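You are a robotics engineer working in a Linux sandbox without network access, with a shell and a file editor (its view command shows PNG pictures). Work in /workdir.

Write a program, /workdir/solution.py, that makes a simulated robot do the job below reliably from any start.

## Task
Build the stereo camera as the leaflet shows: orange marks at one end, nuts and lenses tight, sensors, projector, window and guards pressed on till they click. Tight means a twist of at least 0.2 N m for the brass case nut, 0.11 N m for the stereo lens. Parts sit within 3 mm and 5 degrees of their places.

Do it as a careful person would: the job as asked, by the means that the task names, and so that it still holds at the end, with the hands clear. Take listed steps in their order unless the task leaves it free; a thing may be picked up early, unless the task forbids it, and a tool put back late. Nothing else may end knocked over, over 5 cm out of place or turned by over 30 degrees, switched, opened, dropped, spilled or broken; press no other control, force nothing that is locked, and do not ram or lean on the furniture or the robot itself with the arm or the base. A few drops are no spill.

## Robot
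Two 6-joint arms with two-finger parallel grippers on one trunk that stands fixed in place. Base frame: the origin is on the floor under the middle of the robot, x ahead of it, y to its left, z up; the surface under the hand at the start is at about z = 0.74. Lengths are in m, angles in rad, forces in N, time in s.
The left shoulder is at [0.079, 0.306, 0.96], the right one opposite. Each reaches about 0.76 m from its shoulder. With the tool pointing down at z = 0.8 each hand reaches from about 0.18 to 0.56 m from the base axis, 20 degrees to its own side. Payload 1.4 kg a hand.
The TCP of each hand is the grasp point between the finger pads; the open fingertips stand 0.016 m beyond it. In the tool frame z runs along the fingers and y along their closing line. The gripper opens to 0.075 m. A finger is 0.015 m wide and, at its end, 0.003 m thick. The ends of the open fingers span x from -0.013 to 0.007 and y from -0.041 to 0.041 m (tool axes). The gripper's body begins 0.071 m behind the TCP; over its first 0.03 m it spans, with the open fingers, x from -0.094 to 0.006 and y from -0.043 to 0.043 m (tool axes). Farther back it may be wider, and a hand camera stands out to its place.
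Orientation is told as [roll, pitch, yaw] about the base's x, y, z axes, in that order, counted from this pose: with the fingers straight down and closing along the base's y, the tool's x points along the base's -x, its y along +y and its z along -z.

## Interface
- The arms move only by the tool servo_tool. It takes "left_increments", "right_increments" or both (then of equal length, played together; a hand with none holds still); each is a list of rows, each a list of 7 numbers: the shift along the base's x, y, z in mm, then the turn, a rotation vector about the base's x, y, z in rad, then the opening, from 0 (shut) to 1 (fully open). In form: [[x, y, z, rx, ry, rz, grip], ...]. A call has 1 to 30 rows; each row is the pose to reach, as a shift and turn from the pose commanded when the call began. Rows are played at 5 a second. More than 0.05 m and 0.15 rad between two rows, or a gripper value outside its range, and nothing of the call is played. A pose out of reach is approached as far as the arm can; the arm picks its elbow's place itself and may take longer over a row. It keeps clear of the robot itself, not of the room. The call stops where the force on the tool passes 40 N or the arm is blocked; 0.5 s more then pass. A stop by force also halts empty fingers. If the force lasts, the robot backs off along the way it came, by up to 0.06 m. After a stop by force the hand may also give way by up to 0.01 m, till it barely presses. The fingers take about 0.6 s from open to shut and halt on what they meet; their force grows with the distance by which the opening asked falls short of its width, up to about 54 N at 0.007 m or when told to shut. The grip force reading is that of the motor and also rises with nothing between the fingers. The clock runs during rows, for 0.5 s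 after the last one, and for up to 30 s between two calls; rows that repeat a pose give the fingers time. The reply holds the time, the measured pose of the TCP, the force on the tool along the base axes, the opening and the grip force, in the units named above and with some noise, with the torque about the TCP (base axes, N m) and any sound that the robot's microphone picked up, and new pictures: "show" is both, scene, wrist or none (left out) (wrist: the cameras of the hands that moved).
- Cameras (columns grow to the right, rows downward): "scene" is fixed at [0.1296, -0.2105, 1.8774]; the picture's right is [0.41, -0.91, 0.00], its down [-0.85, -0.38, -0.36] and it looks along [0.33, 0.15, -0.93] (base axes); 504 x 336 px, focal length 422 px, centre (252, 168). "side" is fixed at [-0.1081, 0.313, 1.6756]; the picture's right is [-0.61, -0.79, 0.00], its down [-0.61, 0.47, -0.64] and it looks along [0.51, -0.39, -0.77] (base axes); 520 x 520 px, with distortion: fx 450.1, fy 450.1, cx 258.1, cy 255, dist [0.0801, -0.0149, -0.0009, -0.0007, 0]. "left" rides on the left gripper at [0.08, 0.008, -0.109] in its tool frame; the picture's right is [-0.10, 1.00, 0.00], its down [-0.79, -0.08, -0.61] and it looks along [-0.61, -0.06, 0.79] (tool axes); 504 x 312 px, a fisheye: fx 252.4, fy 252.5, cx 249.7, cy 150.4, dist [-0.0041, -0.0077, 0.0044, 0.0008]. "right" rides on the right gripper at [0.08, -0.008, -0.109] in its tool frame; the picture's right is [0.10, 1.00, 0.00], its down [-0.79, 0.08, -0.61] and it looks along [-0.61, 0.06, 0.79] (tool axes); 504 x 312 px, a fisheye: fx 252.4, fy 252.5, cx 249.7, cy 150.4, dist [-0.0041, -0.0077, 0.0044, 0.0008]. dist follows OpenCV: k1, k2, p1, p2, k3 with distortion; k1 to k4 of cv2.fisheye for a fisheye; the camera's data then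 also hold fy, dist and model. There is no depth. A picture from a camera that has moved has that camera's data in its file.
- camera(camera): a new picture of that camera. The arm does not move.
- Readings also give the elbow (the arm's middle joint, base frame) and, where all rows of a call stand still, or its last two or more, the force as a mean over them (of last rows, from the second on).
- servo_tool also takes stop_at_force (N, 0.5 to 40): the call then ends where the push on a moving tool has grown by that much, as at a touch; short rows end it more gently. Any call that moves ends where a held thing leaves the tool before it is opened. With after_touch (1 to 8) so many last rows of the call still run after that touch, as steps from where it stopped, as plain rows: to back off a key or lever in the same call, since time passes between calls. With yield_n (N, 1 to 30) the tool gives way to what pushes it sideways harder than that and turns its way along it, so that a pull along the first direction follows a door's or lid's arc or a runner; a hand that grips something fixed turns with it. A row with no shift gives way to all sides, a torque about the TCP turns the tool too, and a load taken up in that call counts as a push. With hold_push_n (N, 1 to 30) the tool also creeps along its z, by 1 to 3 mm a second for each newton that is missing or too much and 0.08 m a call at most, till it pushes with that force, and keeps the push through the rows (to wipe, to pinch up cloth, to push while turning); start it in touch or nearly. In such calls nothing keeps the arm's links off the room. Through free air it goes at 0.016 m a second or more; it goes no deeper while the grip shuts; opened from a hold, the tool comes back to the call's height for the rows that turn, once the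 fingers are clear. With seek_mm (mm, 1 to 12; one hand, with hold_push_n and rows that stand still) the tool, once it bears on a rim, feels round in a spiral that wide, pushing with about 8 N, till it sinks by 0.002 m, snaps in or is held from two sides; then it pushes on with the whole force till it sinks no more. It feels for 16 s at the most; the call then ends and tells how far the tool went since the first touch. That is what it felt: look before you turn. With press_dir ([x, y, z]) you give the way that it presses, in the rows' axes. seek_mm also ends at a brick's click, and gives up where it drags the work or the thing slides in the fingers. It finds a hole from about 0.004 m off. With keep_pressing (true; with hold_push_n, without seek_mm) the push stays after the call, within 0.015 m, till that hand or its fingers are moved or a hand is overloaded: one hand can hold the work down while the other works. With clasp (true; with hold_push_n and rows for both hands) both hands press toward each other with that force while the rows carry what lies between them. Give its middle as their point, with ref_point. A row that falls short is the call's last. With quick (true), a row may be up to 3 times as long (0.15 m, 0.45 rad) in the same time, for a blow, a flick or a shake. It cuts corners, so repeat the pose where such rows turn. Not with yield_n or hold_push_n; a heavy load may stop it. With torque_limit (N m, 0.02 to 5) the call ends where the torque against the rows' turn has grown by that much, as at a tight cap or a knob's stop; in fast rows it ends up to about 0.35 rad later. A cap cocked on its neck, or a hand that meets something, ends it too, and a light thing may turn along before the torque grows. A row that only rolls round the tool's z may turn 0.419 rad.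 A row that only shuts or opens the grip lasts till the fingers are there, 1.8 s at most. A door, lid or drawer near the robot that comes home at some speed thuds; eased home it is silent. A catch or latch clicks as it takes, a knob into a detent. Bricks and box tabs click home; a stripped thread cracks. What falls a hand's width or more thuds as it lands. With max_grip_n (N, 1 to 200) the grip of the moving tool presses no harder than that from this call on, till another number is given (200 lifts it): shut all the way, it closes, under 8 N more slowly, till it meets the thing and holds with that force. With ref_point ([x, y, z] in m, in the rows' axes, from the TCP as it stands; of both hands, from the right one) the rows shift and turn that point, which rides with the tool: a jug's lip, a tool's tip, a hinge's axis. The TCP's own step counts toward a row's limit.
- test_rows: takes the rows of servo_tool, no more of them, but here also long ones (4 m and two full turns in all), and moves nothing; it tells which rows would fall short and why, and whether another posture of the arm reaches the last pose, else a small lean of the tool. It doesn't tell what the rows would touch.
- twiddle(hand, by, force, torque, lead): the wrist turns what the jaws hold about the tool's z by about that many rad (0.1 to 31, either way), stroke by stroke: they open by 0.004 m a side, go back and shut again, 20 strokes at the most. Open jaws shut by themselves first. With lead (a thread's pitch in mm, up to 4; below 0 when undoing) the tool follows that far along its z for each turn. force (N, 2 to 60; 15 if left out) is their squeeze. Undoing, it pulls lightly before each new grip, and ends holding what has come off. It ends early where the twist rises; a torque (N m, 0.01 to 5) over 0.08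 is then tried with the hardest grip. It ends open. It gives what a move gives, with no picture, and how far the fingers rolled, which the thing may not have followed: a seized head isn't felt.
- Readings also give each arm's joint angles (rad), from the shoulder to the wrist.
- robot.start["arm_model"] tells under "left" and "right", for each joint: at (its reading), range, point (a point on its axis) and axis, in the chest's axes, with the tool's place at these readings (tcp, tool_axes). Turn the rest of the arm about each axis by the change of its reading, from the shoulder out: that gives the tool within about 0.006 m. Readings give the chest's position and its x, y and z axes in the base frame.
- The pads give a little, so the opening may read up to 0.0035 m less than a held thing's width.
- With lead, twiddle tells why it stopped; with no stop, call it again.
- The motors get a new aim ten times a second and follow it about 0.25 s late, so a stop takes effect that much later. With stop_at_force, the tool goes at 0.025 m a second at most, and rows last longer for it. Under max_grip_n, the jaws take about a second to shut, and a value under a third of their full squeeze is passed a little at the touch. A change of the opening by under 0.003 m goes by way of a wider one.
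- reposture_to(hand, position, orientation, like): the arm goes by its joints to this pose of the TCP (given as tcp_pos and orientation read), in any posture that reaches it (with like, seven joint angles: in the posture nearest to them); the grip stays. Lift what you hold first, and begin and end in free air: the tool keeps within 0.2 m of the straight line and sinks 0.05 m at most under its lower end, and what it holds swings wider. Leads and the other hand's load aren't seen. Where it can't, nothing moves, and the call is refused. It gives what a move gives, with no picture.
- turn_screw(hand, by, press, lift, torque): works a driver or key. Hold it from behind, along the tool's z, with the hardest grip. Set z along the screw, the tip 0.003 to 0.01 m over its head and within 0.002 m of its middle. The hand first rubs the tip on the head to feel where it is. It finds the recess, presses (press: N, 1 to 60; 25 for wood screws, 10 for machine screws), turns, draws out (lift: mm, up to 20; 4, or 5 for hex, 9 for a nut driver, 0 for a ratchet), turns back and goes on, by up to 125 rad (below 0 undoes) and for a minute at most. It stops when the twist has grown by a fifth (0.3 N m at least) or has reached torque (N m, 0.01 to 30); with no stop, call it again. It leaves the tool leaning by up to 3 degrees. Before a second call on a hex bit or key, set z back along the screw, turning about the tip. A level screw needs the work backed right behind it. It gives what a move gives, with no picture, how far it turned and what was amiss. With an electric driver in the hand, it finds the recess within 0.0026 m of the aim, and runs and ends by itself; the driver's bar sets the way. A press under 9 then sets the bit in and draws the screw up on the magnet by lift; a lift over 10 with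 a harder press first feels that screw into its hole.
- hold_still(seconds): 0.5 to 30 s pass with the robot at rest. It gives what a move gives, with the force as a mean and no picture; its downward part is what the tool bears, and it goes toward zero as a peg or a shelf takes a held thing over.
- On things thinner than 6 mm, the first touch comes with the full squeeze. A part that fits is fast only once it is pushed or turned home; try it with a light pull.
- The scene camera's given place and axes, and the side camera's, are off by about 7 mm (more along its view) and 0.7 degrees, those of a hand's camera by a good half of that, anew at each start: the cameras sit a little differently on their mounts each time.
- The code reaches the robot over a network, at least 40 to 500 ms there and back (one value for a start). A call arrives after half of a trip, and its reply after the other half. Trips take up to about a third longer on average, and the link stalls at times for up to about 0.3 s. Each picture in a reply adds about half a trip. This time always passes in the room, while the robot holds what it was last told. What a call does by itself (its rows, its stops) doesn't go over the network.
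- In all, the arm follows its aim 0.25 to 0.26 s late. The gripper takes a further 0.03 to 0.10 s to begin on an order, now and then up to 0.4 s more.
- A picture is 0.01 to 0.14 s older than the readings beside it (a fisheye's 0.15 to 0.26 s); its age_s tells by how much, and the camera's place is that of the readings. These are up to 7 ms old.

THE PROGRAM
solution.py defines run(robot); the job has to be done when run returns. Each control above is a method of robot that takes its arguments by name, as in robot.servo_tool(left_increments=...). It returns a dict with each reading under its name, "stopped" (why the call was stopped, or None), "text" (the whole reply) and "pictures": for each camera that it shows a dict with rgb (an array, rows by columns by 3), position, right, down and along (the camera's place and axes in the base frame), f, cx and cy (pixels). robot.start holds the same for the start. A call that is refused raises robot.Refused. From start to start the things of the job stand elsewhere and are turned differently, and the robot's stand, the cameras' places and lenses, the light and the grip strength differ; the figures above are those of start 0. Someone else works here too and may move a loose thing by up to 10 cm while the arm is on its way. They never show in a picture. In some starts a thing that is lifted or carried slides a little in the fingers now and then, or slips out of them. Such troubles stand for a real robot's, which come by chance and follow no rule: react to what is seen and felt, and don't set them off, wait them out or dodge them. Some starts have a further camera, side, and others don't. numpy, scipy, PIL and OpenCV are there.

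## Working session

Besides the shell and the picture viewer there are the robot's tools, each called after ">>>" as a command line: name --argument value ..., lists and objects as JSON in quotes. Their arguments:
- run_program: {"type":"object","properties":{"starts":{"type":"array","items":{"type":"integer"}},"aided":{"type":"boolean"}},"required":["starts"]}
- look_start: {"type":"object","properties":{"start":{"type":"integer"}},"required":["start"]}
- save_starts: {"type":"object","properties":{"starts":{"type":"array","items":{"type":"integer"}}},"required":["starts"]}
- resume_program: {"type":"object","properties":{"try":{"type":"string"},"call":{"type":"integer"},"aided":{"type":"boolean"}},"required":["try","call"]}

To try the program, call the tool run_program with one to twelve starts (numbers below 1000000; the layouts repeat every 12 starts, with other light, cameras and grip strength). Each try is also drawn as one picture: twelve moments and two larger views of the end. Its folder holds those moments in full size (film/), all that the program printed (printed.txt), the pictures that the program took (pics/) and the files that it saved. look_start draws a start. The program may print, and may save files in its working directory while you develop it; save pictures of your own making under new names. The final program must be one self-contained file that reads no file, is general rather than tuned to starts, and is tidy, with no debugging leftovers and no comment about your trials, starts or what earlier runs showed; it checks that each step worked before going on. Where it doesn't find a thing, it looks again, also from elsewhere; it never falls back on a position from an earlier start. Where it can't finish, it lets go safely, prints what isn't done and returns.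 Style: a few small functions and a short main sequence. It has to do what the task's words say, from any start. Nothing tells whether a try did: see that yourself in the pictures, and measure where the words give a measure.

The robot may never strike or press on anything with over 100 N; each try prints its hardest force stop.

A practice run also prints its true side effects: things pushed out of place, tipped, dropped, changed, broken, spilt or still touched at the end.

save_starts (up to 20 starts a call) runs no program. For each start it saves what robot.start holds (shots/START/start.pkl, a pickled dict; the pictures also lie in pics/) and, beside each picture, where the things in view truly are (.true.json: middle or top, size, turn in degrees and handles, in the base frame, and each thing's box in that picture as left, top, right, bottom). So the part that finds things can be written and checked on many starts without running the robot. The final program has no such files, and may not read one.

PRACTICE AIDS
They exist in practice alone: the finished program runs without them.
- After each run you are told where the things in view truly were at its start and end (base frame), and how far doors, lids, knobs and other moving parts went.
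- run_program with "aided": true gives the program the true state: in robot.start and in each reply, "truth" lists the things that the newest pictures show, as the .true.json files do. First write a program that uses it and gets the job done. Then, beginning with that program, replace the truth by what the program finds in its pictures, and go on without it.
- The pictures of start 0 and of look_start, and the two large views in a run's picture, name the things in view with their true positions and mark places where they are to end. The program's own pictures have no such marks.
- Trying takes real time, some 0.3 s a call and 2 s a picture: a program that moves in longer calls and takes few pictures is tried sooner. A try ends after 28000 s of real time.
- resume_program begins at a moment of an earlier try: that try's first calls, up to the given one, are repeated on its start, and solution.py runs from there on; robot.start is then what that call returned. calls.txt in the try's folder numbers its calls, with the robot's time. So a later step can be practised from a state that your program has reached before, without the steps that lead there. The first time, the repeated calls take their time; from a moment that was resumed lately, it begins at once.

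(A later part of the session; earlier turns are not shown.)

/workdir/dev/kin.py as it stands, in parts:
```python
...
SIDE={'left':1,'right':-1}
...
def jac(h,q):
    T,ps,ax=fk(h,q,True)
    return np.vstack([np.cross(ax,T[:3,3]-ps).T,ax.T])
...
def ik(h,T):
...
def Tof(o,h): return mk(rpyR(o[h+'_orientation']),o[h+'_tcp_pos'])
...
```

```bash
cd /workdir; cat dev/fit.py; cat dev/models.py; cat dev/xlib.py
```

```text
from kin import *
from scipy.ndimage import map_coordinates
TABLE=(165,165,165)
class Model:
    """Upright boxes and cylinders: (round, x, y, half x, half y, z0, z1, colour, use) in mm."""
    def __init__(s,shapes,like=None):
        s.shapes=shapes
        s.round=np.array([a[0] for a in shapes],bool)
        g=np.array([a[1:7] for a in shapes],float)/1000
        s.mid=g[:,:2];s.half=g[:,2:4];s.z=g[:,4:6]
        s.colour=np.array([a[7] for a in shapes],float);s.use=[a[8] for a in shapes]
        s.like=like or s
    def edges(s,c,step=.002):
        X=[];D=[];own=[]
        for i,(m,h,(z0,z1)) in enumerate(zip(s.mid,s.half,s.z)):
            use=s.use[i]
            if not use: continue
            h0=s.like.half[i];hz=s.like.z[i,1]-s.like.z[i,0]
            if s.round[i]:
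                n=max(16,int(2*np.pi*h0[0]/step*1.5));a=np.arange(n)*2*np.pi/n
                u=np.c_[np.cos(a),np.sin(a)];ring=m+u*h[0];t=np.c_[-u[:,1],u[:,0]]
                v=c[:2]-m;b=math.acos(min(1,h[0]/(np.linalg.norm(v)+1e-9)));a=math.atan2(v[1],v[0])+np.array([b,-b])
                posts=m+h[0]*np.c_[np.cos(a),np.sin(a)]
            else:
                ring=[];t=[]
                for k in (0,1):
                    n=int(np.clip(2*h0[k]/step,3,60));f=((np.arange(n)+.5)/n*2-1)*(1-min(.3,.0007/h0[k]))
                    for sg in (-1,1):
                        p=np.zeros((n,2));p[:,k]=f*h[k];p[:,1-k]=sg*h[1-k];ring.append(m+p);t.append(np.tile(np.eye(2)[k],(n,1)))
                ring=np.vstack(ring);t=np.vstack(t);posts=m+h*np.array([[1,1],[1,-1],[-1,1],[-1,-1]])
            for key,z in (('t',z1),('b',z0)):
                if key in use: X.append(np.c_[ring,np.full(len(ring),z)]);D.append(np.c_[t,np.zeros(len(t))]);own+=[i]*len(t)
            if 's' in use:
                n=max(2,int(hz/step*1.5));zs=z0+(z1-z0)*(np.arange(n)+.5)/n
                X.append(np.c_[np.repeat(posts,n,0),np.tile(zs,len(posts))]);D.append(np.tile([0,0,1.],(n*len(posts),1)));own+=[i]*(n*len(posts))
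        return np.vstack(X),np.vstack(D),np.array(own)
    def cast(s,c,d):
        """depth and face (2*shape + is side) of the first hit"""
        d=np.where(np.abs(d)<1e-9,1e-9,d)
        za=(s.z[:,0]-c[2])/d[:,2:];zb=(s.z[:,1]-c[2])/d[:,2:];zin=np.minimum(za,zb);zout=np.maximum(za,zb)
        o=s.mid-c[:2]
        xa=o[:,0]/d[:,:1];xh=s.half[:,0]/np.abs(d[:,:1]);ya=o[:,1]/d[:,1:2];yh=s.half[:,1]/np.abs(d[:,1:2])
        tin=np.maximum(xa-xh,ya-yh);tout=np.minimum(xa+xh,ya+yh)
        A=(d[:,:2]**2).sum(1)[:,None];B=d[:,:2]@o.T;disc=B*B-A*((o*o).sum(1)-s.half[:,0]**2);rt=np.sqrt(np.maximum(disc,0))
        tin=np.where(s.round,np.where(disc>0,(B-rt)/A,9),tin);tout=np.where(s.round,(B+rt)/A,tout)
        t=np.maximum(tin,zin);t=np.where((t<=np.minimum(tout,zout))&(t>0),t,9)
        k=t.argmin(1);i=np.arange(len(d));t=t[i,k]
        return t,np.where(t<9,2*k+(tin>zin)[i,k],-1)
    def paint(s,face):
        return np.where(face[:,None]<0,TABLE,s.colour[face//2]*np.where(face%2,.7,1)[:,None])
def box(x,y,hx,hy,z0,z1,col,use='tbs'): return (False,x,y,hx,hy,z0,z1,col,use)
def cyl(x,y,r,z0,z1,col,use='tbs'): return (True,x,y,r,r,z0,z1,col,use)
def moved(shapes,x=0,z=0): return [(a[0],a[1]+x,*a[2:5],a[5]+z,a[6]+z,*a[7:]) for a in shapes]
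I4=np.eye(4)
def visible(p,M,T,mask=None,others=(),clear=1.6):
    """T: object in camera frame"""
    Ti=inv(T);c=Ti[:3,3];X,D,own=M.edges(c)
    u=proj(p,Ti,X);t=proj(p,Ti,X+D*1e-4)-u;t/=np.linalg.norm(t,axis=1)[:,None]+1e-12;n=np.c_[-t[:,1],t[:,0]]
    H,W=p['rgb'].shape[:2];ok=(u[:,0]>3)&(u[:,0]<W-4)&(u[:,1]>3)&(u[:,1]<H-4)
    if mask is not None: ok[ok]=~mask[u[ok,1].round().astype(int),u[ok,0].round().astype(int)]
    idx=np.flatnonzero(ok);X,u,n,own=X[idx],u[idx],n[idx],own[idx]
    if not len(idx): return idx,X,u,n,np.zeros((0,3))
    offs=np.array([-.15,.15,-clear,clear]);d=rays(p,Ti,(u[None]+offs[:,None,None]*n[None]).reshape(-1,2));d/=np.linalg.norm(d,axis=1)[:,None]
    dep,face=M.cast(c,d);dep=dep.reshape(4,-1);face=face.reshape(4,-1);dist=np.linalg.norm(X-c,axis=1)
    ok=(face[0]!=face[1])&(dep[:2].min(0)>dist-.002)&((face[0]//2==own)|(face[1]//2==own))
    ca,cb,fa,fb=[M.paint(f) for f in face];step=cb-ca;size=np.linalg.norm(step,axis=1)
    ok&=(size>30)&(np.linalg.norm(fa-ca,axis=1)<.35*size)&(np.linalg.norm(fb-cb,axis=1)<.35*size)
    for M2,T2 in others:
        B=inv(T2)@T;dep2=M2.cast(app(B,c),d@B[:3,:3].T)[0].reshape(4,-1);ok&=dep2.min(0)>dist
    return idx[ok],X[ok],u[ok],n[ok],step[ok]/size[ok,None]
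def sample(img,uv):
    m=uv.reshape(-1,uv.shape[-2],2).astype(np.float32)
    return cv2.remap(img,m[...,0],m[...,1],cv2.INTER_CUBIC,borderMode=cv2.BORDER_REPLICATE).reshape(*uv.shape[:-1],3)
def prep(p):
    if 'img' not in p: p['img']=cv2.GaussianBlur(p['rgb'].astype(np.float32),(0,0),.6)
    return p['img']
def measure(p,u,n,g,reach):
    if 'lin' not in p: p['lin']=cv2.GaussianBlur((p['rgb']/np.float32(160))**2,(0,0),.6)
    ks=np.arange(-reach-1,reach+1.01,.5);prof=sample(p['lin'],u[:,None]+ks[None,:,None]*n[:,None])
    prof=(prof*g[:,None]/np.sqrt(np.maximum(prof.mean(1,keepdims=True),0)+.02)).sum(2)*80
    gr=(prof[:,2:]-prof[:,:-2]);ks=ks[1:-1]
    peak=(gr[:,1:-1]>=gr[:,:-2])&(gr[:,1:-1]>gr[:,2:])&(gr[:,1:-1]>4)
    sc=np.where(peak,np.sqrt(np.maximum(gr[:,1:-1],0))*np.exp(-.5*(ks[1:-1]/reach)**2*2),0)
    k=sc.argmax(1)+1;i=np.arange(len(u));a,b,c=gr[i,k-1],gr[i,k],gr[i,k+1]
    off=ks[k]+.25*(a-c)/np.minimum(a-2*b+c,-1e-6)
    return off,np.where(sc.max(1)>0,b,0)
def twist(x): return mk(rotv(x[3:]),x[:3])
def untwist(T): return np.r_[T[:3,3],logR(T[:3,:3])]
def coarse(p,u,n,g,reach,turns=(0,)):
    img=cv2.GaussianBlur(prep(p),(0,0),1.0);gx=cv2.Sobel(img,-1,1,0,scale=1/8);gy=cv2.Sobel(img,-1,0,1,scale=1/8)
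    k=np.linspace(0,len(u)-1,min(len(u),250)).astype(int);c=u.mean(0);H,W=img.shape[:2]
    r=np.arange(-reach,reach+.1,2);S=np.stack(np.meshgrid(r,r),-1).reshape(-1,2);best=(-1,None)
    for a in turns:
        R=rotv([0,0,a])[:2,:2];v=(u-c)@R.T+c;w=(v[k][None]+S[:,None]).round().astype(int);x=w[...,0].clip(0,W-1);y=w[...,1].clip(0,H-1)
        ax=(gx[y,x]*g[k]).sum(2);ay=(gy[y,x]*g[k]).sum(2);m=n[k]@R.T
        e=np.maximum(ax*m[:,0]+ay*m[:,1]-np.abs(ax*m[:,1]-ay*m[:,0]),0);sc=(e/(e+6)).mean(1)
        j=sc.argmax()
        if sc[j]>best[0]: best=(sc[j],v+S[j])
    return best
def jacob(p,T,X):
    u=proj(p,inv(T),X);return u,np.stack([(proj(p,inv(T@twist(e*1e-5)),X)-u)/1e-5 for e in np.eye(6)],-1)
def fit(p,M,T0,info,mask=None,others=(),search=0,turns=(0,),T=None,reaches=(4,3,2,1.5,1.5)):
    T=T0.copy() if T is None else T.copy()
    def solve(T,J,r,w):
        Hs=(J.T*w)@J+info;return T@twist(np.linalg.solve(Hs,(J.T*w)@r-info@untwist(inv(T0)@T))),Hs
    if search:
        _,X,u,n,g=visible(p,M,T,mask,others)
        if len(u)<12: return None
        v=coarse(p,u,n,g,search,turns)[1]
        for _ in range(2):
            u,J=jacob(p,T,X);T,_=solve(T,J.reshape(-1,6),(v-u).ravel(),np.full(2*len(u),2/len(u)))
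    for reach in reaches:
        idx,X,u,n,g=visible(p,M,T,mask,others)
        if len(u)<12: return None
        off,st=measure(p,u,n,g,reach);v=u+off[:,None]*n
        for _ in range(3):
            u,J=jacob(p,T,X);J=(J*n[:,:,None]).sum(1);r=((v-u)*n).sum(1)
            w=st/(st+10)/(1+(r/(reach*.3))**2)**(1 if reach>2 else 2)
            T,Hs=solve(T,J,r,w*2)
    good=(st>0)&(np.abs(r)<.8)
    return dict(T=T,H=Hs,score=good.mean(),n=good.sum(),rms=np.sqrt(np.mean(r[good]**2)) if good.any() else 9,u=u,v=v,good=good,idx=idx,nrm=n,w=w,g=g,st=st)
def prior(T,pos,rot): return np.diag(1/np.r_[np.broadcast_to(pos,3),np.broadcast_to(rot,3)]**2)
def draw(p,fs,s=2,crop=None):
    im=cv2.resize(p['rgb'][...,::-1].copy(),None,fx=s,fy=s,interpolation=cv2.INTER_CUBIC)
    for f in fs:
        if f is None: continue
        for u,g in zip(f['u'],f['good']): cv2.circle(im,tuple(((u+.5)*s*16-8).round().astype(int)),12,(0,255,0) if g else (0,0,255),-1,cv2.LINE_AA,4)
    if crop is not None:
        c=(np.vstack([f['u'] for f in fs if f]).mean(0)*s).astype(int) if any(fs) else np.array([250*s,120*s]);w=crop*s//2
        im=np.pad(im,((w,w),(w,w),(0,0)))[c[1]:c[1]+2*w,c[0]:c[0]+2*w]
    return im
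from fit import *
BEIGE=(215,212,200);BLACK=(45,45,50);LILAC=(135,135,165);ORANGE=(225,110,50);STEEL=(190,190,190)
def plate(d):
    s=[box(0,0,d['fx'],d['fy'],0,6,BEIGE,'t'),box(0,0,132,28,6,d['pz'],BLACK),box(0,0,d['lx'],d['ly'],d['pz'],d['lz'],LILAC,'t'),
       box(d['ox'],0,d['ohx'],d['ohy'],d['pz'],d['pz']+.2,ORANGE,'t')]
    for e in (-1,1):
        s+=[cyl(e*d['sx'],0,d['cr'],d['pz'],d['cz'],STEEL,'t'),cyl(e*d['sx'],0,d['sr'],d['cz'],60,(130,130,130),'s')]
        for f in (-1,1): s+=[box(e*d['ax'],f*d['ay'],d['ahx'],d['ahy'],6,d['az'],BEIGE,'t'),box(e*d['bx'],f*d['by'],d['bhx'],d['bhy'],6,d['az'],BEIGE,'t')]
    return s
DP=dict(fx=152,fy=40,pz=12,lx=96,ly=14,lz=15,ox=-104,ohx=7,ohy=24,sx=117,cr=7,cz=15,sr=3,ax=123,ay=32,ahx=9.5,ahy=3.5,az=12,bx=136,by=27,bhx=3.5,bhy=9)
DP.update(fx=153.6,fy=39.5,pz=14.3,lx=94.8,ly=13.75,lz=17.3,ox=-105.1,ohx=6.75,ohy=23.8,sx=116,cr=6.6,cz=17.1,ax=123.5,ay=32.3,ahx=9,ahy=3.3,az=12.2,bx=136.4,by=26,bhx=3.3,bhy=9.6)
def gripmask(p):
    g=cv2.GaussianBlur(p['rgb'].max(2),(0,0),1);m=np.zeros(g.shape,np.uint8)
    return m
GREEN=(45,110,60);BLUE=(20,70,140);GOLD=(200,160,55);TEAL=(70,135,140);RED=(205,40,35);CREAM=(205,198,175);DARK=(35,35,35);WHITE=(225,222,212);WINE=(120,55,55);GREY=(140,140,140);SLATE=(65,65,65)
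def board(d):
    t=d['t'];s=[box(0,0,125,22,0,t,GREEN),box(d['ox'],0,d['ohx'],22,t,t+.1,ORANGE,'t'),box(0,0,d['ph'],d['ph'],t,d['pz'],CREAM)]
    for e in (-1,1):
        s+=[cyl(e*d['hx'],0,d['hr'],t,t+.01,TABLE,'t'),box(e*d['sx'],0,d['sh'],d['sh'],t,d['sz'],CREAM),box(e*d['kx'],0,d['khx'],d['khy'],t,18,(125,125,128),'bs')]
    return s
DB=dict(t=2,ox=-104,ohx=6.5,ph=7.5,pz=6,hx=116,hr=3.6,sx=62,sh=6,sz=6,kx=30,khx=8,khy=15)
def shell(d):
    t=d['t'];s=[box(0,0,132,28,0,t,BLUE),box(d['ox'],0,d['ohx'],d['ohy'],t,t+.2,ORANGE,'t'),cyl(0,0,d['wr'],t,t+.01,(20,30,45),'t')]
    for e in (-1,1):
        s+=[cyl(e*d['hx'],0,d['hr'],t,t+.01,(10,25,50),'t'),cyl(e*d['mx'],0,d['mr'],t,d['mz'],(175,175,175),'t'),cyl(e*d['mx'],0,d['mi'],d['mz'],d['mz']+.01,(50,60,80),'t')]
    return s
DS=dict(t=32,ox=-94,ohx=7,ohy=24,wr=10,hx=116,hr=3.6,mx=62,mr=17,mz=38,mi=12)
def sensor(d): return [box(0,0,d['h'],d['h'],0,d['z'],(48,48,48)),box(0,0,d['g'],d['g'],d['z'],d['gz'],GOLD,'t'),box(0,0,d['k'],d['k'],d['gz'],d['gz']+.2,TEAL,'t')]
DN=dict(h=14,z=15,g=9.5,gz=15.7,k=6.5)
def projector(d): return [cyl(0,0,d['r'],0,d['z'],RED),cyl(0,0,d['b'],d['z'],d['bz'],RED,'t'),cyl(0,0,d['k'],d['bz'],d['bz']+.2,(60,60,60),'t')]
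DJ=dict(r=14.5,z=16,b=9,bz=18.8,k=6)
def nut(d): return [cyl(0,0,d['r'],d['z0'],d['z'],GOLD),cyl(0,0,d['c'],0,d['z0'],GOLD,'bs'),cyl(0,0,d['k'],d['z'],d['z']+.01,(90,65,15),'t')]
DU=dict(r=12,z0=5,z=15,c=7,k=3.2)
def spacer(d): return [cyl(0,0,d['r'],0,d['z'],WHITE,'t'),cyl(0,0,d['k'],d['z'],d['z']+.01,(90,88,80),'t')]
DC=dict(r=7,z=21,k=3.6)
def window(d): return [cyl(0,0,d['r'],d['z0'],d['z'],(50,50,50)),cyl(0,0,d['c'],0,d['z0'],DARK,'bs'),cyl(0,0,d['k'],d['z'],d['z']+.2,WINE,'t')]
DW=dict(r=14,z0=6,z=16,c=9.5,k=11.5)
def lens(d): return [cyl(0,0,d['r'],d['z0'],d['z'],(45,45,45)),cyl(0,0,d['c'],0,d['z0'],DARK,'bs'),cyl(0,0,d['k'],d['z'],d['z']+.2,(60,65,100),'t')]
DL=dict(r=15,z0=7,z=39,c=11.5,k=12)
def guard(d): return [cyl(0,0,d['r'],0,d['z0'],(170,172,172),'bs'),cyl(0,0,d['R'],d['z0'],d['z'],(60,60,60),'tb'),cyl(0,0,d['k'],d['z'],d['z']+.01,(100,100,100),'t')]
DG=dict(r=21,R=21,z0=46,z=48,k=15)
PARTS={'board':(board,DB),'shell':(shell,DS),'sensor':(sensor,DN),'projector':(projector,DJ),'nut':(nut,DU),'spacer':(spacer,DC),'window':(window,DW),'lens':(lens,DL),'guard':(guard,DG)}
def truthT(t): return mk(rotv([0,0,math.radians(t['yaw'])]),[*t['centre'][:2],t['foot_top_z'][0]])
import pickle, time
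class Rec:
    def __init__(s,robot):
        s.r=robot; s.log=[('start',{},robot.start)]; s.last=dict(robot.start); s.start=robot.start; s.Refused=robot.Refused
        s.cmd={h:Tof(robot.start,h) for h in SIDE}; s.g={h:1.0 for h in SIDE}
    def __getattr__(s,n):
        f=getattr(s.r,n)
        def g(**k):
            o=f(**k); s.log.append((n,k,o,{h:s.cmd[h].copy() for h in SIDE})); s.last.update(o); return o
        return g
    def save(s): pickle.dump(s.log,open('log.pkl','wb'))
def okq(q,m=0.03): return q is not None and q[2]>0.45 and (q>LO+m).all() and (q<HI-m).all()
def rowsof(r,h,Ts,g):
    C=r.cmd[h]
    return [[float(x) for x in [*(1000*(T[:3,3]-C[:3,3])),*logR(T[:3,:3]@C[:3,:3].T),g]] for T in Ts]
def play(r,h,Ts,g=None,**k):
    if g is not None: r.g[h]=g
    while Ts:
        rows=rowsof(r,h,Ts[:30],r.g[h]); r.cmd[h]=Ts[:30][-1]; Ts=Ts[30:]
        o=r.servo_tool(**{h+'_increments':rows},**(k if not Ts else {}))
        if o['stopped'] or 'out of reach' in o['text']: print('!!',len(r.log)-1,o['stopped'],[l for l in o['text'].split('\n') if 'reach' in l])
    return o
def goj(r,h,T,hold=3,step=0.03,**k):
    q1=ik(h,T)
    if not okq(q1): print('unreachable',h,T[:3,3],q1); return None
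    q0=ik(h,r.cmd[h]); q0=qof(r.last,h) if q0 is None else np.clip(q0,LO+.01,HI-.01)
    A=r.cmd[h]; n=int(max(1,np.ceil(np.linalg.norm(T[:3,3]-A[:3,3])/step),np.ceil(np.abs(q1-q0).max()/0.12)))
    while True:
        Ts=[A]+[fk(h,q0+(q1-q0)*i/n) for i in range(1,n+1)]
        if n>150 or all(np.linalg.norm(a[:3,3]-b[:3,3])<.045 and np.linalg.norm(logR(a[:3,:3]@b[:3,:3].T))<.14 for a,b in zip(Ts,Ts[1:])): break
        n+=1
    return play(r,h,[fk(h,q0+(q1-q0)*i/n) for i in range(1,n+1)]+[T]*hold,**k)
def gol(r,h,T,hold=3,step=0.03,**k):
    A=r.cmd[h]; w=logR(T[:3,:3]@A[:3,:3].T); d=T[:3,3]-A[:3,3]
    n=int(max(1,np.ceil(np.linalg.norm(d)/step),np.ceil(np.linalg.norm(w)/0.1)))
    return play(r,h,[mk(rotv(w*i/n)@A[:3,:3],A[:3,3]+d*i/n) for i in range(1,n+1)]+[T]*hold,**k)
def radial(h,p): return math.atan2(p[1]-.3*SIDE[h],p[0]-.06)
def at(h,p,phi=0,tilt=0): return mk(toolR(radial(h,p)+math.radians(phi),math.radians(tilt)),p)
def auto(h,p,phi=0,tmin=0):
    for t in range(tmin,50,3):
        T=at(h,p,phi,t);q=ik(h,T)
        if okq(q,0.08) and q[2]>0.7: return T
    return T
def shift(T,d): return mk(T[:3,:3],T[:3,3]+d)
def things(o): return o['truth'] if isinstance(o['truth'],list) else o['truth']['things']
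def park(r,h): return goj(r,h,mk(toolR(0.8*SIDE[h],0),[0.22,0.48*SIDE[h],0.92]),hold=0)
```

```bash
cd /workdir; ls start0/pics view | head -50; cat dev/t8.py; cat dev/t6.py dev/t7.py; cat dev/mont.py; python -c "
import json
d=json.load(open('shots/0/pics/000_scene.true.json')) if False else None
import glob
print(glob.glob('shots/0/**',recursive=True))
"
```

```text
start0/pics:
000_left.json
000_left.png
000_right.json
000_right.png
000_scene.json
000_scene.png
000_side.json
000_side.png

view:
a.png
b.png
board.png
shell.png
import sys;sys.path.insert(0,'dev')
from models import *; import pickle; from mont import mont
from scipy.optimize import least_squares
np.set_printoptions(precision=1,suppress=True,linewidth=200)
V=[];keys={}
L=pickle.load(open('runs/008_start7/log.pkl','rb'))
for e in L[1:19]:
    o=e[2]
    for h in SIDE:
        if h in o.get('pictures',{}): V.append((keys.setdefault((7,h),len(keys)),o['pictures'][h],inv(Tof(o,h))@camT(o['pictures'][h]),o[h+'_gripper_width']))
G={h:[] for h in SIDE}
for s in range(32):
    o=pickle.load(open(f'shots/{s}/start.pkl','rb'))
    for h in SIDE:
        X=inv(Tof(o,h))@camT(o['pictures'][h]);G[h].append(X)
        if s!=7: V.append((keys.setdefault((s,h),len(keys)),o['pictures'][h],X,.075))
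for h in SIDE: print(h,np.mean([X[:3,3] for X in G[h]],0)*1000,np.std([X[:3,3] for X in G[h]],0)*1000,np.mean([logR(X[:3,:3]) for X in G[h]],0)*1000,np.std([logR(X[:3,:3]) for X in G[h]],0)*1000)
# outline of the +y finger, from outer base over the tip to the inner base
P0=np.array([[6,24,-32],[6,16,-18],[6,9,-4],[6,6,5],[6,2.5,15.5],[5,.5,16],[-3,0,15],[-12,0,7],[-25,0,-7],[-45,0,-28]],float)
NS=[10,10,8,8,3,4,6,8,10]
def pts(P,w,sg):
    X=np.vstack([P[i]+(P[i+1]-P[i])*((np.arange(n)+.5)/n)[:,None] for i,n in enumerate(NS)])/1000
    D=np.vstack([np.tile(P[i+1]-P[i],(n,1)) for i,n in enumerate(NS)])/1000
    return (X+[0,w/2,0])*[1,sg,1],D*[1,sg,1]
def uv(p,X,P,w):
    U=[];N=[]
    for sg in (1,-1):
        A,D=pts(P,w,sg);u=proj(p,X,A);t=proj(p,X,A+D*.01)-u;t/=np.linalg.norm(t,axis=1)[:,None];U.append(u);N.append(sg*np.c_[-t[:,1],t[:,0]])
    return np.vstack(U),np.vstack(N)
K=len(keys);P=P0.copy();m=np.zeros((K,6))
seg=np.tile(np.repeat(np.arange(len(NS)),NS),2)
g=lambda n:np.full((n,3),3**-.5)
for it in range(12):
    reach=[10,6,4,3,3,2,2,2,1.5,1.5,1.5,1.5][it]
    n=P.size+6*K;Hs=np.diag(np.r_[np.tile([1/2**2,1/4**2,1/2**2],len(P)),np.tile([1/.003**2]*3+[1/.005**2]*3,K)]);b=-Hs@np.r_[(P-P0).ravel(),m.ravel()];rs=[]
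    for k,p,X,w in V:
        Xk=X@twist(m[k]);u,nn=uv(p,Xk,P,w)
        if it==0:
            v=coarse(p,u,nn,g(len(u)),20)[1];off=((v-u)*nn).sum(1);st=np.full(len(u),50.)
        else: off,st=measure(p,u,nn,g(len(u)),reach)
        if w<.012: st=st*(seg<4)
        J=np.zeros((len(u),n))
        if it>1:
            for i in range(P.size):
                Q=P.copy();Q.flat[i]+=.01;J[:,i]=((uv(p,Xk,Q,w)[0]-u)*nn).sum(1)/.01
        for i in range(6): J[:,P.size+6*k+i]=((uv(p,Xk@twist(np.eye(6)[i]*1e-5),P,w)[0]-u)*nn).sum(1)/1e-5
        wt=st/(st+30)/(1+(off/(reach*.4))**2)**2*2;Hs+=(J.T*wt)@J;b+=(J.T*wt)@off;rs.append(off[st>20])
    x=np.linalg.solve(Hs,b);P+=x[:P.size].reshape(-1,3);m+=x[P.size:].reshape(-1,6);rs=np.concatenate(rs)
print(np.median(np.abs(rs)),(np.abs(rs)<.8).mean());print(repr(P));print(m.mean(0)*1000,m.std(0)*1000);print(m[:4]*1000)
ims=[]
for k,p,X,w in [V[i] for i in (0,3,6,9,17,20,23,30)]:
    u,_=uv(p,X@twist(m[k]),P,w);ims.append(draw(p,[dict(u=u,good=np.ones(len(u)))],3)[300:700,350:1150])
mont(ims,2)
exec(open('dev/t5.py').read().split("for hh in SIDE:")[0])
for hh in SIDE:
    D=[]
    for h,o,f in out:
        if h!=hh: continue
        p=o['pictures'][h];p.pop('img',None);f=fit(p,M,f['T'],prior(0,.01,.05),masks[h])
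        if f['n']<150: continue
        q=ik(h,Tof(o,h));D.append((q,inv(Tof(o,h))@camT(p),f,grav(h,q),np.sign(q-qof(prevq[o['clock']],h))))
    qm=np.array([0,1.2,1.,.7,1.57,0]);gm=grav(hh,qm)
    print('grav range',np.min([d[3] for d in D],0),np.max([d[3] for d in D],0))
    def res(x,mode,raw=False):
        r=[]
        for q,X,f,g,sg in D:
            dq=x[:6]+(x[12:18]*(g-gm) if 'g' in mode else 0)+(x[18:24]*sg if 's' in mode else 0)+(x[30:36]*(q-qm) if 'k' in mode else 0)+(x[36:42]*np.tanh(g/.03) if 'p' in mode else 0)
            S=mk(np.eye(3),[.06,.3*SIDE[hh],.96]);B=S@twist(x[24:30])@inv(S) if 'b' in mode else I4
            F=B@fk(hh,q+dq);C=F@X@twist(x[6:12]);e=untwist(inv(inv(C)@W)@f['T'])
            if raw:
                Ct=W@inv(f['T'])@inv(X@twist(x[6:12]));ee=np.r_[Ct[:3,3]-F[:3,3],logR(Ct[:3,:3]@F[:3,:3].T)]
                r.append(np.r_[ee*1000]);continue
            cov=np.linalg.inv(f['H'])*2+np.diag([.0003**2]*3+[.001**2]*3);r.append(np.linalg.solve(np.linalg.cholesky(cov),e))
        return np.array(r) if raw else np.r_[np.concatenate(r),x/np.r_[[.1]*6,[.004]*3,[.008]*3,[.03]*6,[.02]*6,[.01]*3,[.03]*3,[.03]*6,[.02]*6]]
    for mode in ('b','bg','bs','bgs','bks','bps','bgksp'):
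        s=least_squares(res,np.zeros(42),args=(mode,));R=res(s.x,mode,True);print(hh,mode,'cost',round(s.cost/len(D),1),'mean',R.mean(0),'std',R.std(0))
        if mode in('bs','bgksp'): print((s.x*1000).reshape(-1,6))
import sys;sys.path.insert(0,'dev')
from models import *; from ba import *; import pickle; from mont import mont
np.set_printoptions(precision=2,suppress=True,linewidth=160)
V=[]
for run in ['005_start2','007_start26']:
    L=pickle.load(open(f'runs/{run}/log.pkl','rb'))
    W=[(h,e[2]) for e in L[1:] if 'left_tcp_pos' in e[2] for h in SIDE if h in e[2].get('pictures',{})]
    for h in SIDE:
        st=np.array([o['pictures'][h]['rgb'].max(2) for k,o in W if k==h]);m=cv2.dilate((np.percentile(st,75,axis=0)<95).astype(np.uint8),np.ones((7,7)))>0
        V+=[(o['pictures'][h],o['truth'],m) for k,o in W if k==h]
ims=[]
for name,(fn,d) in PARTS.items():
    M=Model(fn(d));views=[]
    for p,tr,m in V:
        for t in tr:
            if t['name'].split()[-1]!=name: continue
            T0=inv(camT(p))@truthT(t);dist=np.linalg.norm(T0[:3,3])
            if dist>(.26 if name in('board','shell') else .21): continue
            big=name in('board','shell')
            f=fit(p,M,T0,prior(0,.008,.04),m,search=24,turns=(-.06,-.03,0,.03,.06) if big else (0,))
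            if f and f['score']>.45 and f['n']>(120 if big else 25): views.append(dict(p=p,T=f['T'],T0=T0,info=prior(0,.008,.04),mask=m,d=dist))
    print(name,len(views),end=' ')
    fixed={'sensor':['h'],'projector':['r'],'nut':['r'],'spacer':['z'],'window':['r'],'lens':['z'],'guard':['z'],'shell':['mz']}.get(name,[])
    d=refine(fn,d,[k for k in d if k not in fixed],views,10,bias=False)
    views.sort(key=lambda v:v['d']);M=Model(fn(d))
    for v in views[:3 if name not in('board','shell') else 0]: ims.append(draw(v['p'],[fit(v['p'],M,v['T0'],v['info'],v['mask'],T=v['T'])],3,84))
    if name in('board','shell'):
        v=views[2];cv2.imwrite(f'view/{name}.png',draw(v['p'],[fit(v['p'],M,v['T0'],v['info'],v['mask'],T=v['T'])],3)[:420])
mont(ims,6);a=cv2.imread('view/a.png');cv2.imwrite('view/a.png',np.vstack([a,cv2.imread('view/board.png'),cv2.imread('view/shell.png')]))
import sys,cv2,numpy as np
def mont(ims,cols,s=1.0,out='/workdir/view/a.png',labels=None):
    ims=[cv2.resize(i,None,fx=s,fy=s,interpolation=cv2.INTER_CUBIC) for i in ims]
    h=max(i.shape[0] for i in ims); w=max(i.shape[1] for i in ims)
    rows=(len(ims)+cols-1)//cols
    M=np.zeros((rows*h,cols*w,3),np.uint8)
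    for k,i in enumerate(ims):
        M[k//cols*h:k//cols*h+i.shape[0],k%cols*w:k%cols*w+i.shape[1]]=i
        if labels: cv2.putText(M,str(labels[k]),(k%cols*w+4,k//cols*h+16),0,0.5,(0,255,255),1,cv2.LINE_AA)
    cv2.imwrite(out,M)
if __name__=='__main__':
    cols=int(sys.argv[1]); s=float(sys.argv[2]); fs=sys.argv[3:]
    mont([cv2.imread(f) for f in fs],cols,s,labels=[f.split('/')[-1][:-4] for f in fs])
['shots/0/', 'shots/0/start.pkl', 'shots/0/pics', 'shots/0/pics/000_scene.png', 'shots/0/pics/000_left.json', 'shots/0/pics/000_left.png', 'shots/0/pics/000_side.true.json', 'shots/0/pics/000_scene.json', 'shots/0/pics/000_scene.true.json', 'shots/0/pics/000_right.true.json', 'shots/0/pics/000_right.png', 'shots/0/pics/000_left.true.json', 'shots/0/pics/000_side.json', 'shots/0/pics/000_right.json', 'shots/0/pics/000_side.png']
```

View /workdir/start0/pics/000_scene.png

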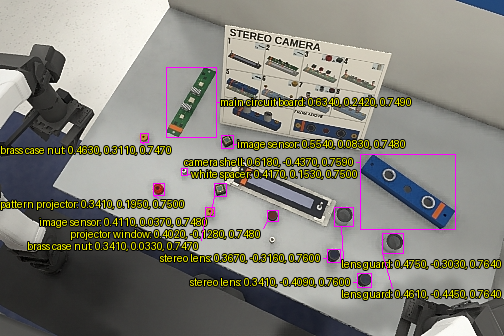

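View /workdir/start0/pics/000_side.png

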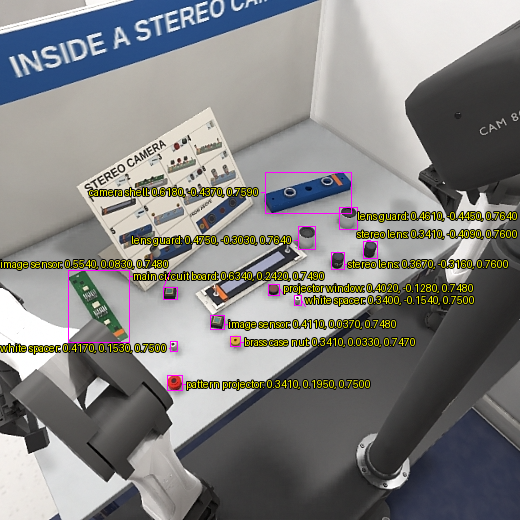

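```bash
cd /workdir; cat > dev/t9.py <<'E'
import sys;sys.path.insert(0,'dev')
from kin import *; import pickle
np.set_printoptions(precision=2,suppress=True,linewidth=200)
for run in ['003_start0','005_start2','007_start26','008_start7']:
    L=pickle.load(open(f'runs/{run}/log.pkl','rb'))
    for h in SIDE:
        E=[];Tq=[]
        for e in L[1:]:
            o=e[2]
            if len(e)<4 or h+'_tcp_pos' not in o or h+'_increments' not in e[1] or 'out of reach' in o['text']: continue
            qc=ik(h,e[3][h]);q=ik(h,Tof(o,h))
            if qc is None or q is None or q[2]<.7 or np.abs(qc-q).max()>.03: continue
            E.append(q-qc);Tq.append(jac(h,q).T@np.r_[o[h+'_wrist_force'],o[h+'_wrist_torque']])
        E=np.array(E);Tq=np.array(Tq)
        if len(E)<10: continue
        print(run,h,len(E),'K',np.array([np.polyfit(E[:,j],Tq[:,j],1)[0] for j in range(6)]),'corr',np.array([np.corrcoef(E[:,j],Tq[:,j])[0,1] for j in range(6)]),'\n   err mean',E.mean(0)*1000,'std',E.std(0)*1000,'tau std',Tq.std(0))
print(L[5][2]['text'][:1500]);print(L[5][2]['truth'][:2])
E
python dev/t9.py; sed -n 1,37p dev/t5.py | grep -n "def grav" -A6
```

```text
005_start2 left 68 K [ 25.42 -29.93  49.19 -30.8    2.83   5.13] corr [ 0.31 -0.51  0.43 -0.27  0.12  0.36] 
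   err mean [-0.16 -2.23  5.26 -3.72  3.02  2.14] std [2.55 6.19 6.9  5.35 3.96 4.51] tau std [0.21 0.36 0.79 0.61 0.09 0.06]
005_start2 right 68 K [ 21.78 -26.87  65.83 -43.31   3.09   0.78] corr [ 0.3  -0.33  0.36 -0.25  0.08  0.05] 
   err mean [ 0.61  1.52  1.01 -0.51 -0.57 -1.24] std [3.16 5.51 6.02 4.76 2.57 3.99] tau std [0.23 0.45 1.11 0.84 0.1  0.06]
007_start26 left 15 K [ 49.81  43.11  30.1   -8.49 -15.8   11.75] corr [ 0.42  0.5   0.2  -0.12 -0.38  0.33] 
   err mean [-1.12 -1.12  2.3  -0.31 -1.24 -0.95] std [2.73 5.85 5.25 6.89 3.55 2.94] tau std [0.32 0.5  0.8  0.48 0.15 0.11]
007_start26 right 60 K [17.91 35.02 77.2  -9.65  2.4   3.56] corr [ 0.25  0.38  0.34 -0.05  0.08  0.18] 
   err mean [ 0.75  2.01 -0.39  1.58  0.77 -0.56] std [3.58 7.   6.04 4.77 4.35 4.37] tau std [0.26 0.65 1.38 0.94 0.13 0.09]
008_start7 left 17 K [  6.23   2.39  17.03 -12.43  -4.45  -2.02] corr [ 0.14  0.07  0.26 -0.14 -0.15 -0.13] 
   err mean [ 1.22 -3.95  2.69  0.69 -0.32 -0.7 ] std [3.46 7.41 8.88 4.44 3.48 3.01] tau std [0.15 0.24 0.59 0.39 0.1  0.05]
008_start7 right 20 K [ 13.55 -24.36  67.45 -35.71   4.77  10.95] corr [ 0.21 -0.48  0.42 -0.31  0.09  0.57] 
   err mean [-0.88 -1.03  1.34 -0.52 -0.71 -0.26] std [3.38 4.35 4.47 4.02 2.39 3.52] tau std [0.22 0.22 0.71 0.46 0.12 0.07]
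clock: 11.6
left_tcp_pos: [0.3287, 0.2993, 0.8517]
left_orientation: [-0.004, 0.206, -0.002]
left_wrist_force: [-1.9, -0.3, 0.0]
left_mean force: [-2.45, 0.11, -0.09]
left_wrist_torque: [-0.01, -0.04, -0.01]
left_gripper_width: 0.0448
left_grasp_force: 0.0
left_joint angles: [0.002, 0.463, 0.0, 1.834, 1.049, 1.567, 0.0]
left_elbow: [0.1966, 0.3006, 1.1954]
right_tcp_pos: [0.221, -0.4784, 0.9195]
right_orientation: [-0.004, 0.009, -0.796]
right_wrist_force: [1.5, -1.4, 0.7]
right_mean force: [1.48, -1.22, 0.3]
right_wrist_torque: [0.0, 0.02, -0.01]
right_gripper_width: 0.0748
right_grasp_force: 0.0
right_joint angles: [-0.829, 0.084, 0.0, 1.983, 1.082, 1.574, -0.031]
right_elbow: [0.0886, -0.3301, 1.2228]
left joints allow a turn about the tool's z of: [2.094, -2.094]
chest position: [0.0001, 0.0001, 0.9601]
chest axes: [[1.0, 0.0, 0.0], [0.0, 1.0, 0.0], [0.0, 0.0, 1.0]]
[{'name': 'main circuit board', 'centre': [0.691, 0.04, 0.749], 'size': [0.25, 0.044, 0.018], 'yaw': -104.0, 'tilt': 0, 'foot_top_z': [0.74, 0.758]}, {'name': 'white spacer', 'centre': [0.385, 0.367, 0.75], 'size': [0.014, 0.014, 0.021], 'yaw': -57.0, 'tilt': 0, 'foot_top_z': [0.74, 0.761]}]
12:def grav(h,q):
13-    T,ps,ax=fk(h,q,True)
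14-    coms=[(1,(ps[1]+ps[2])/2,1.2),(2,(ps[2]+ps[3])/2,.8),(3,(ps[3]+ps[4])/2,.4),(4,app(T,[-.044,0,-.14]),.4),(5,app(T,[-.04,0,-.08]),.6)]
15-    return np.array([sum(ax[j]@np.cross(c-ps[j],[0,0,-9.81*m]) for k,c,m in coms if k>=j) for j in range(6)])
16-for hh in SIDE:
17-    D=[]
18-    for h,o,f in out:
```

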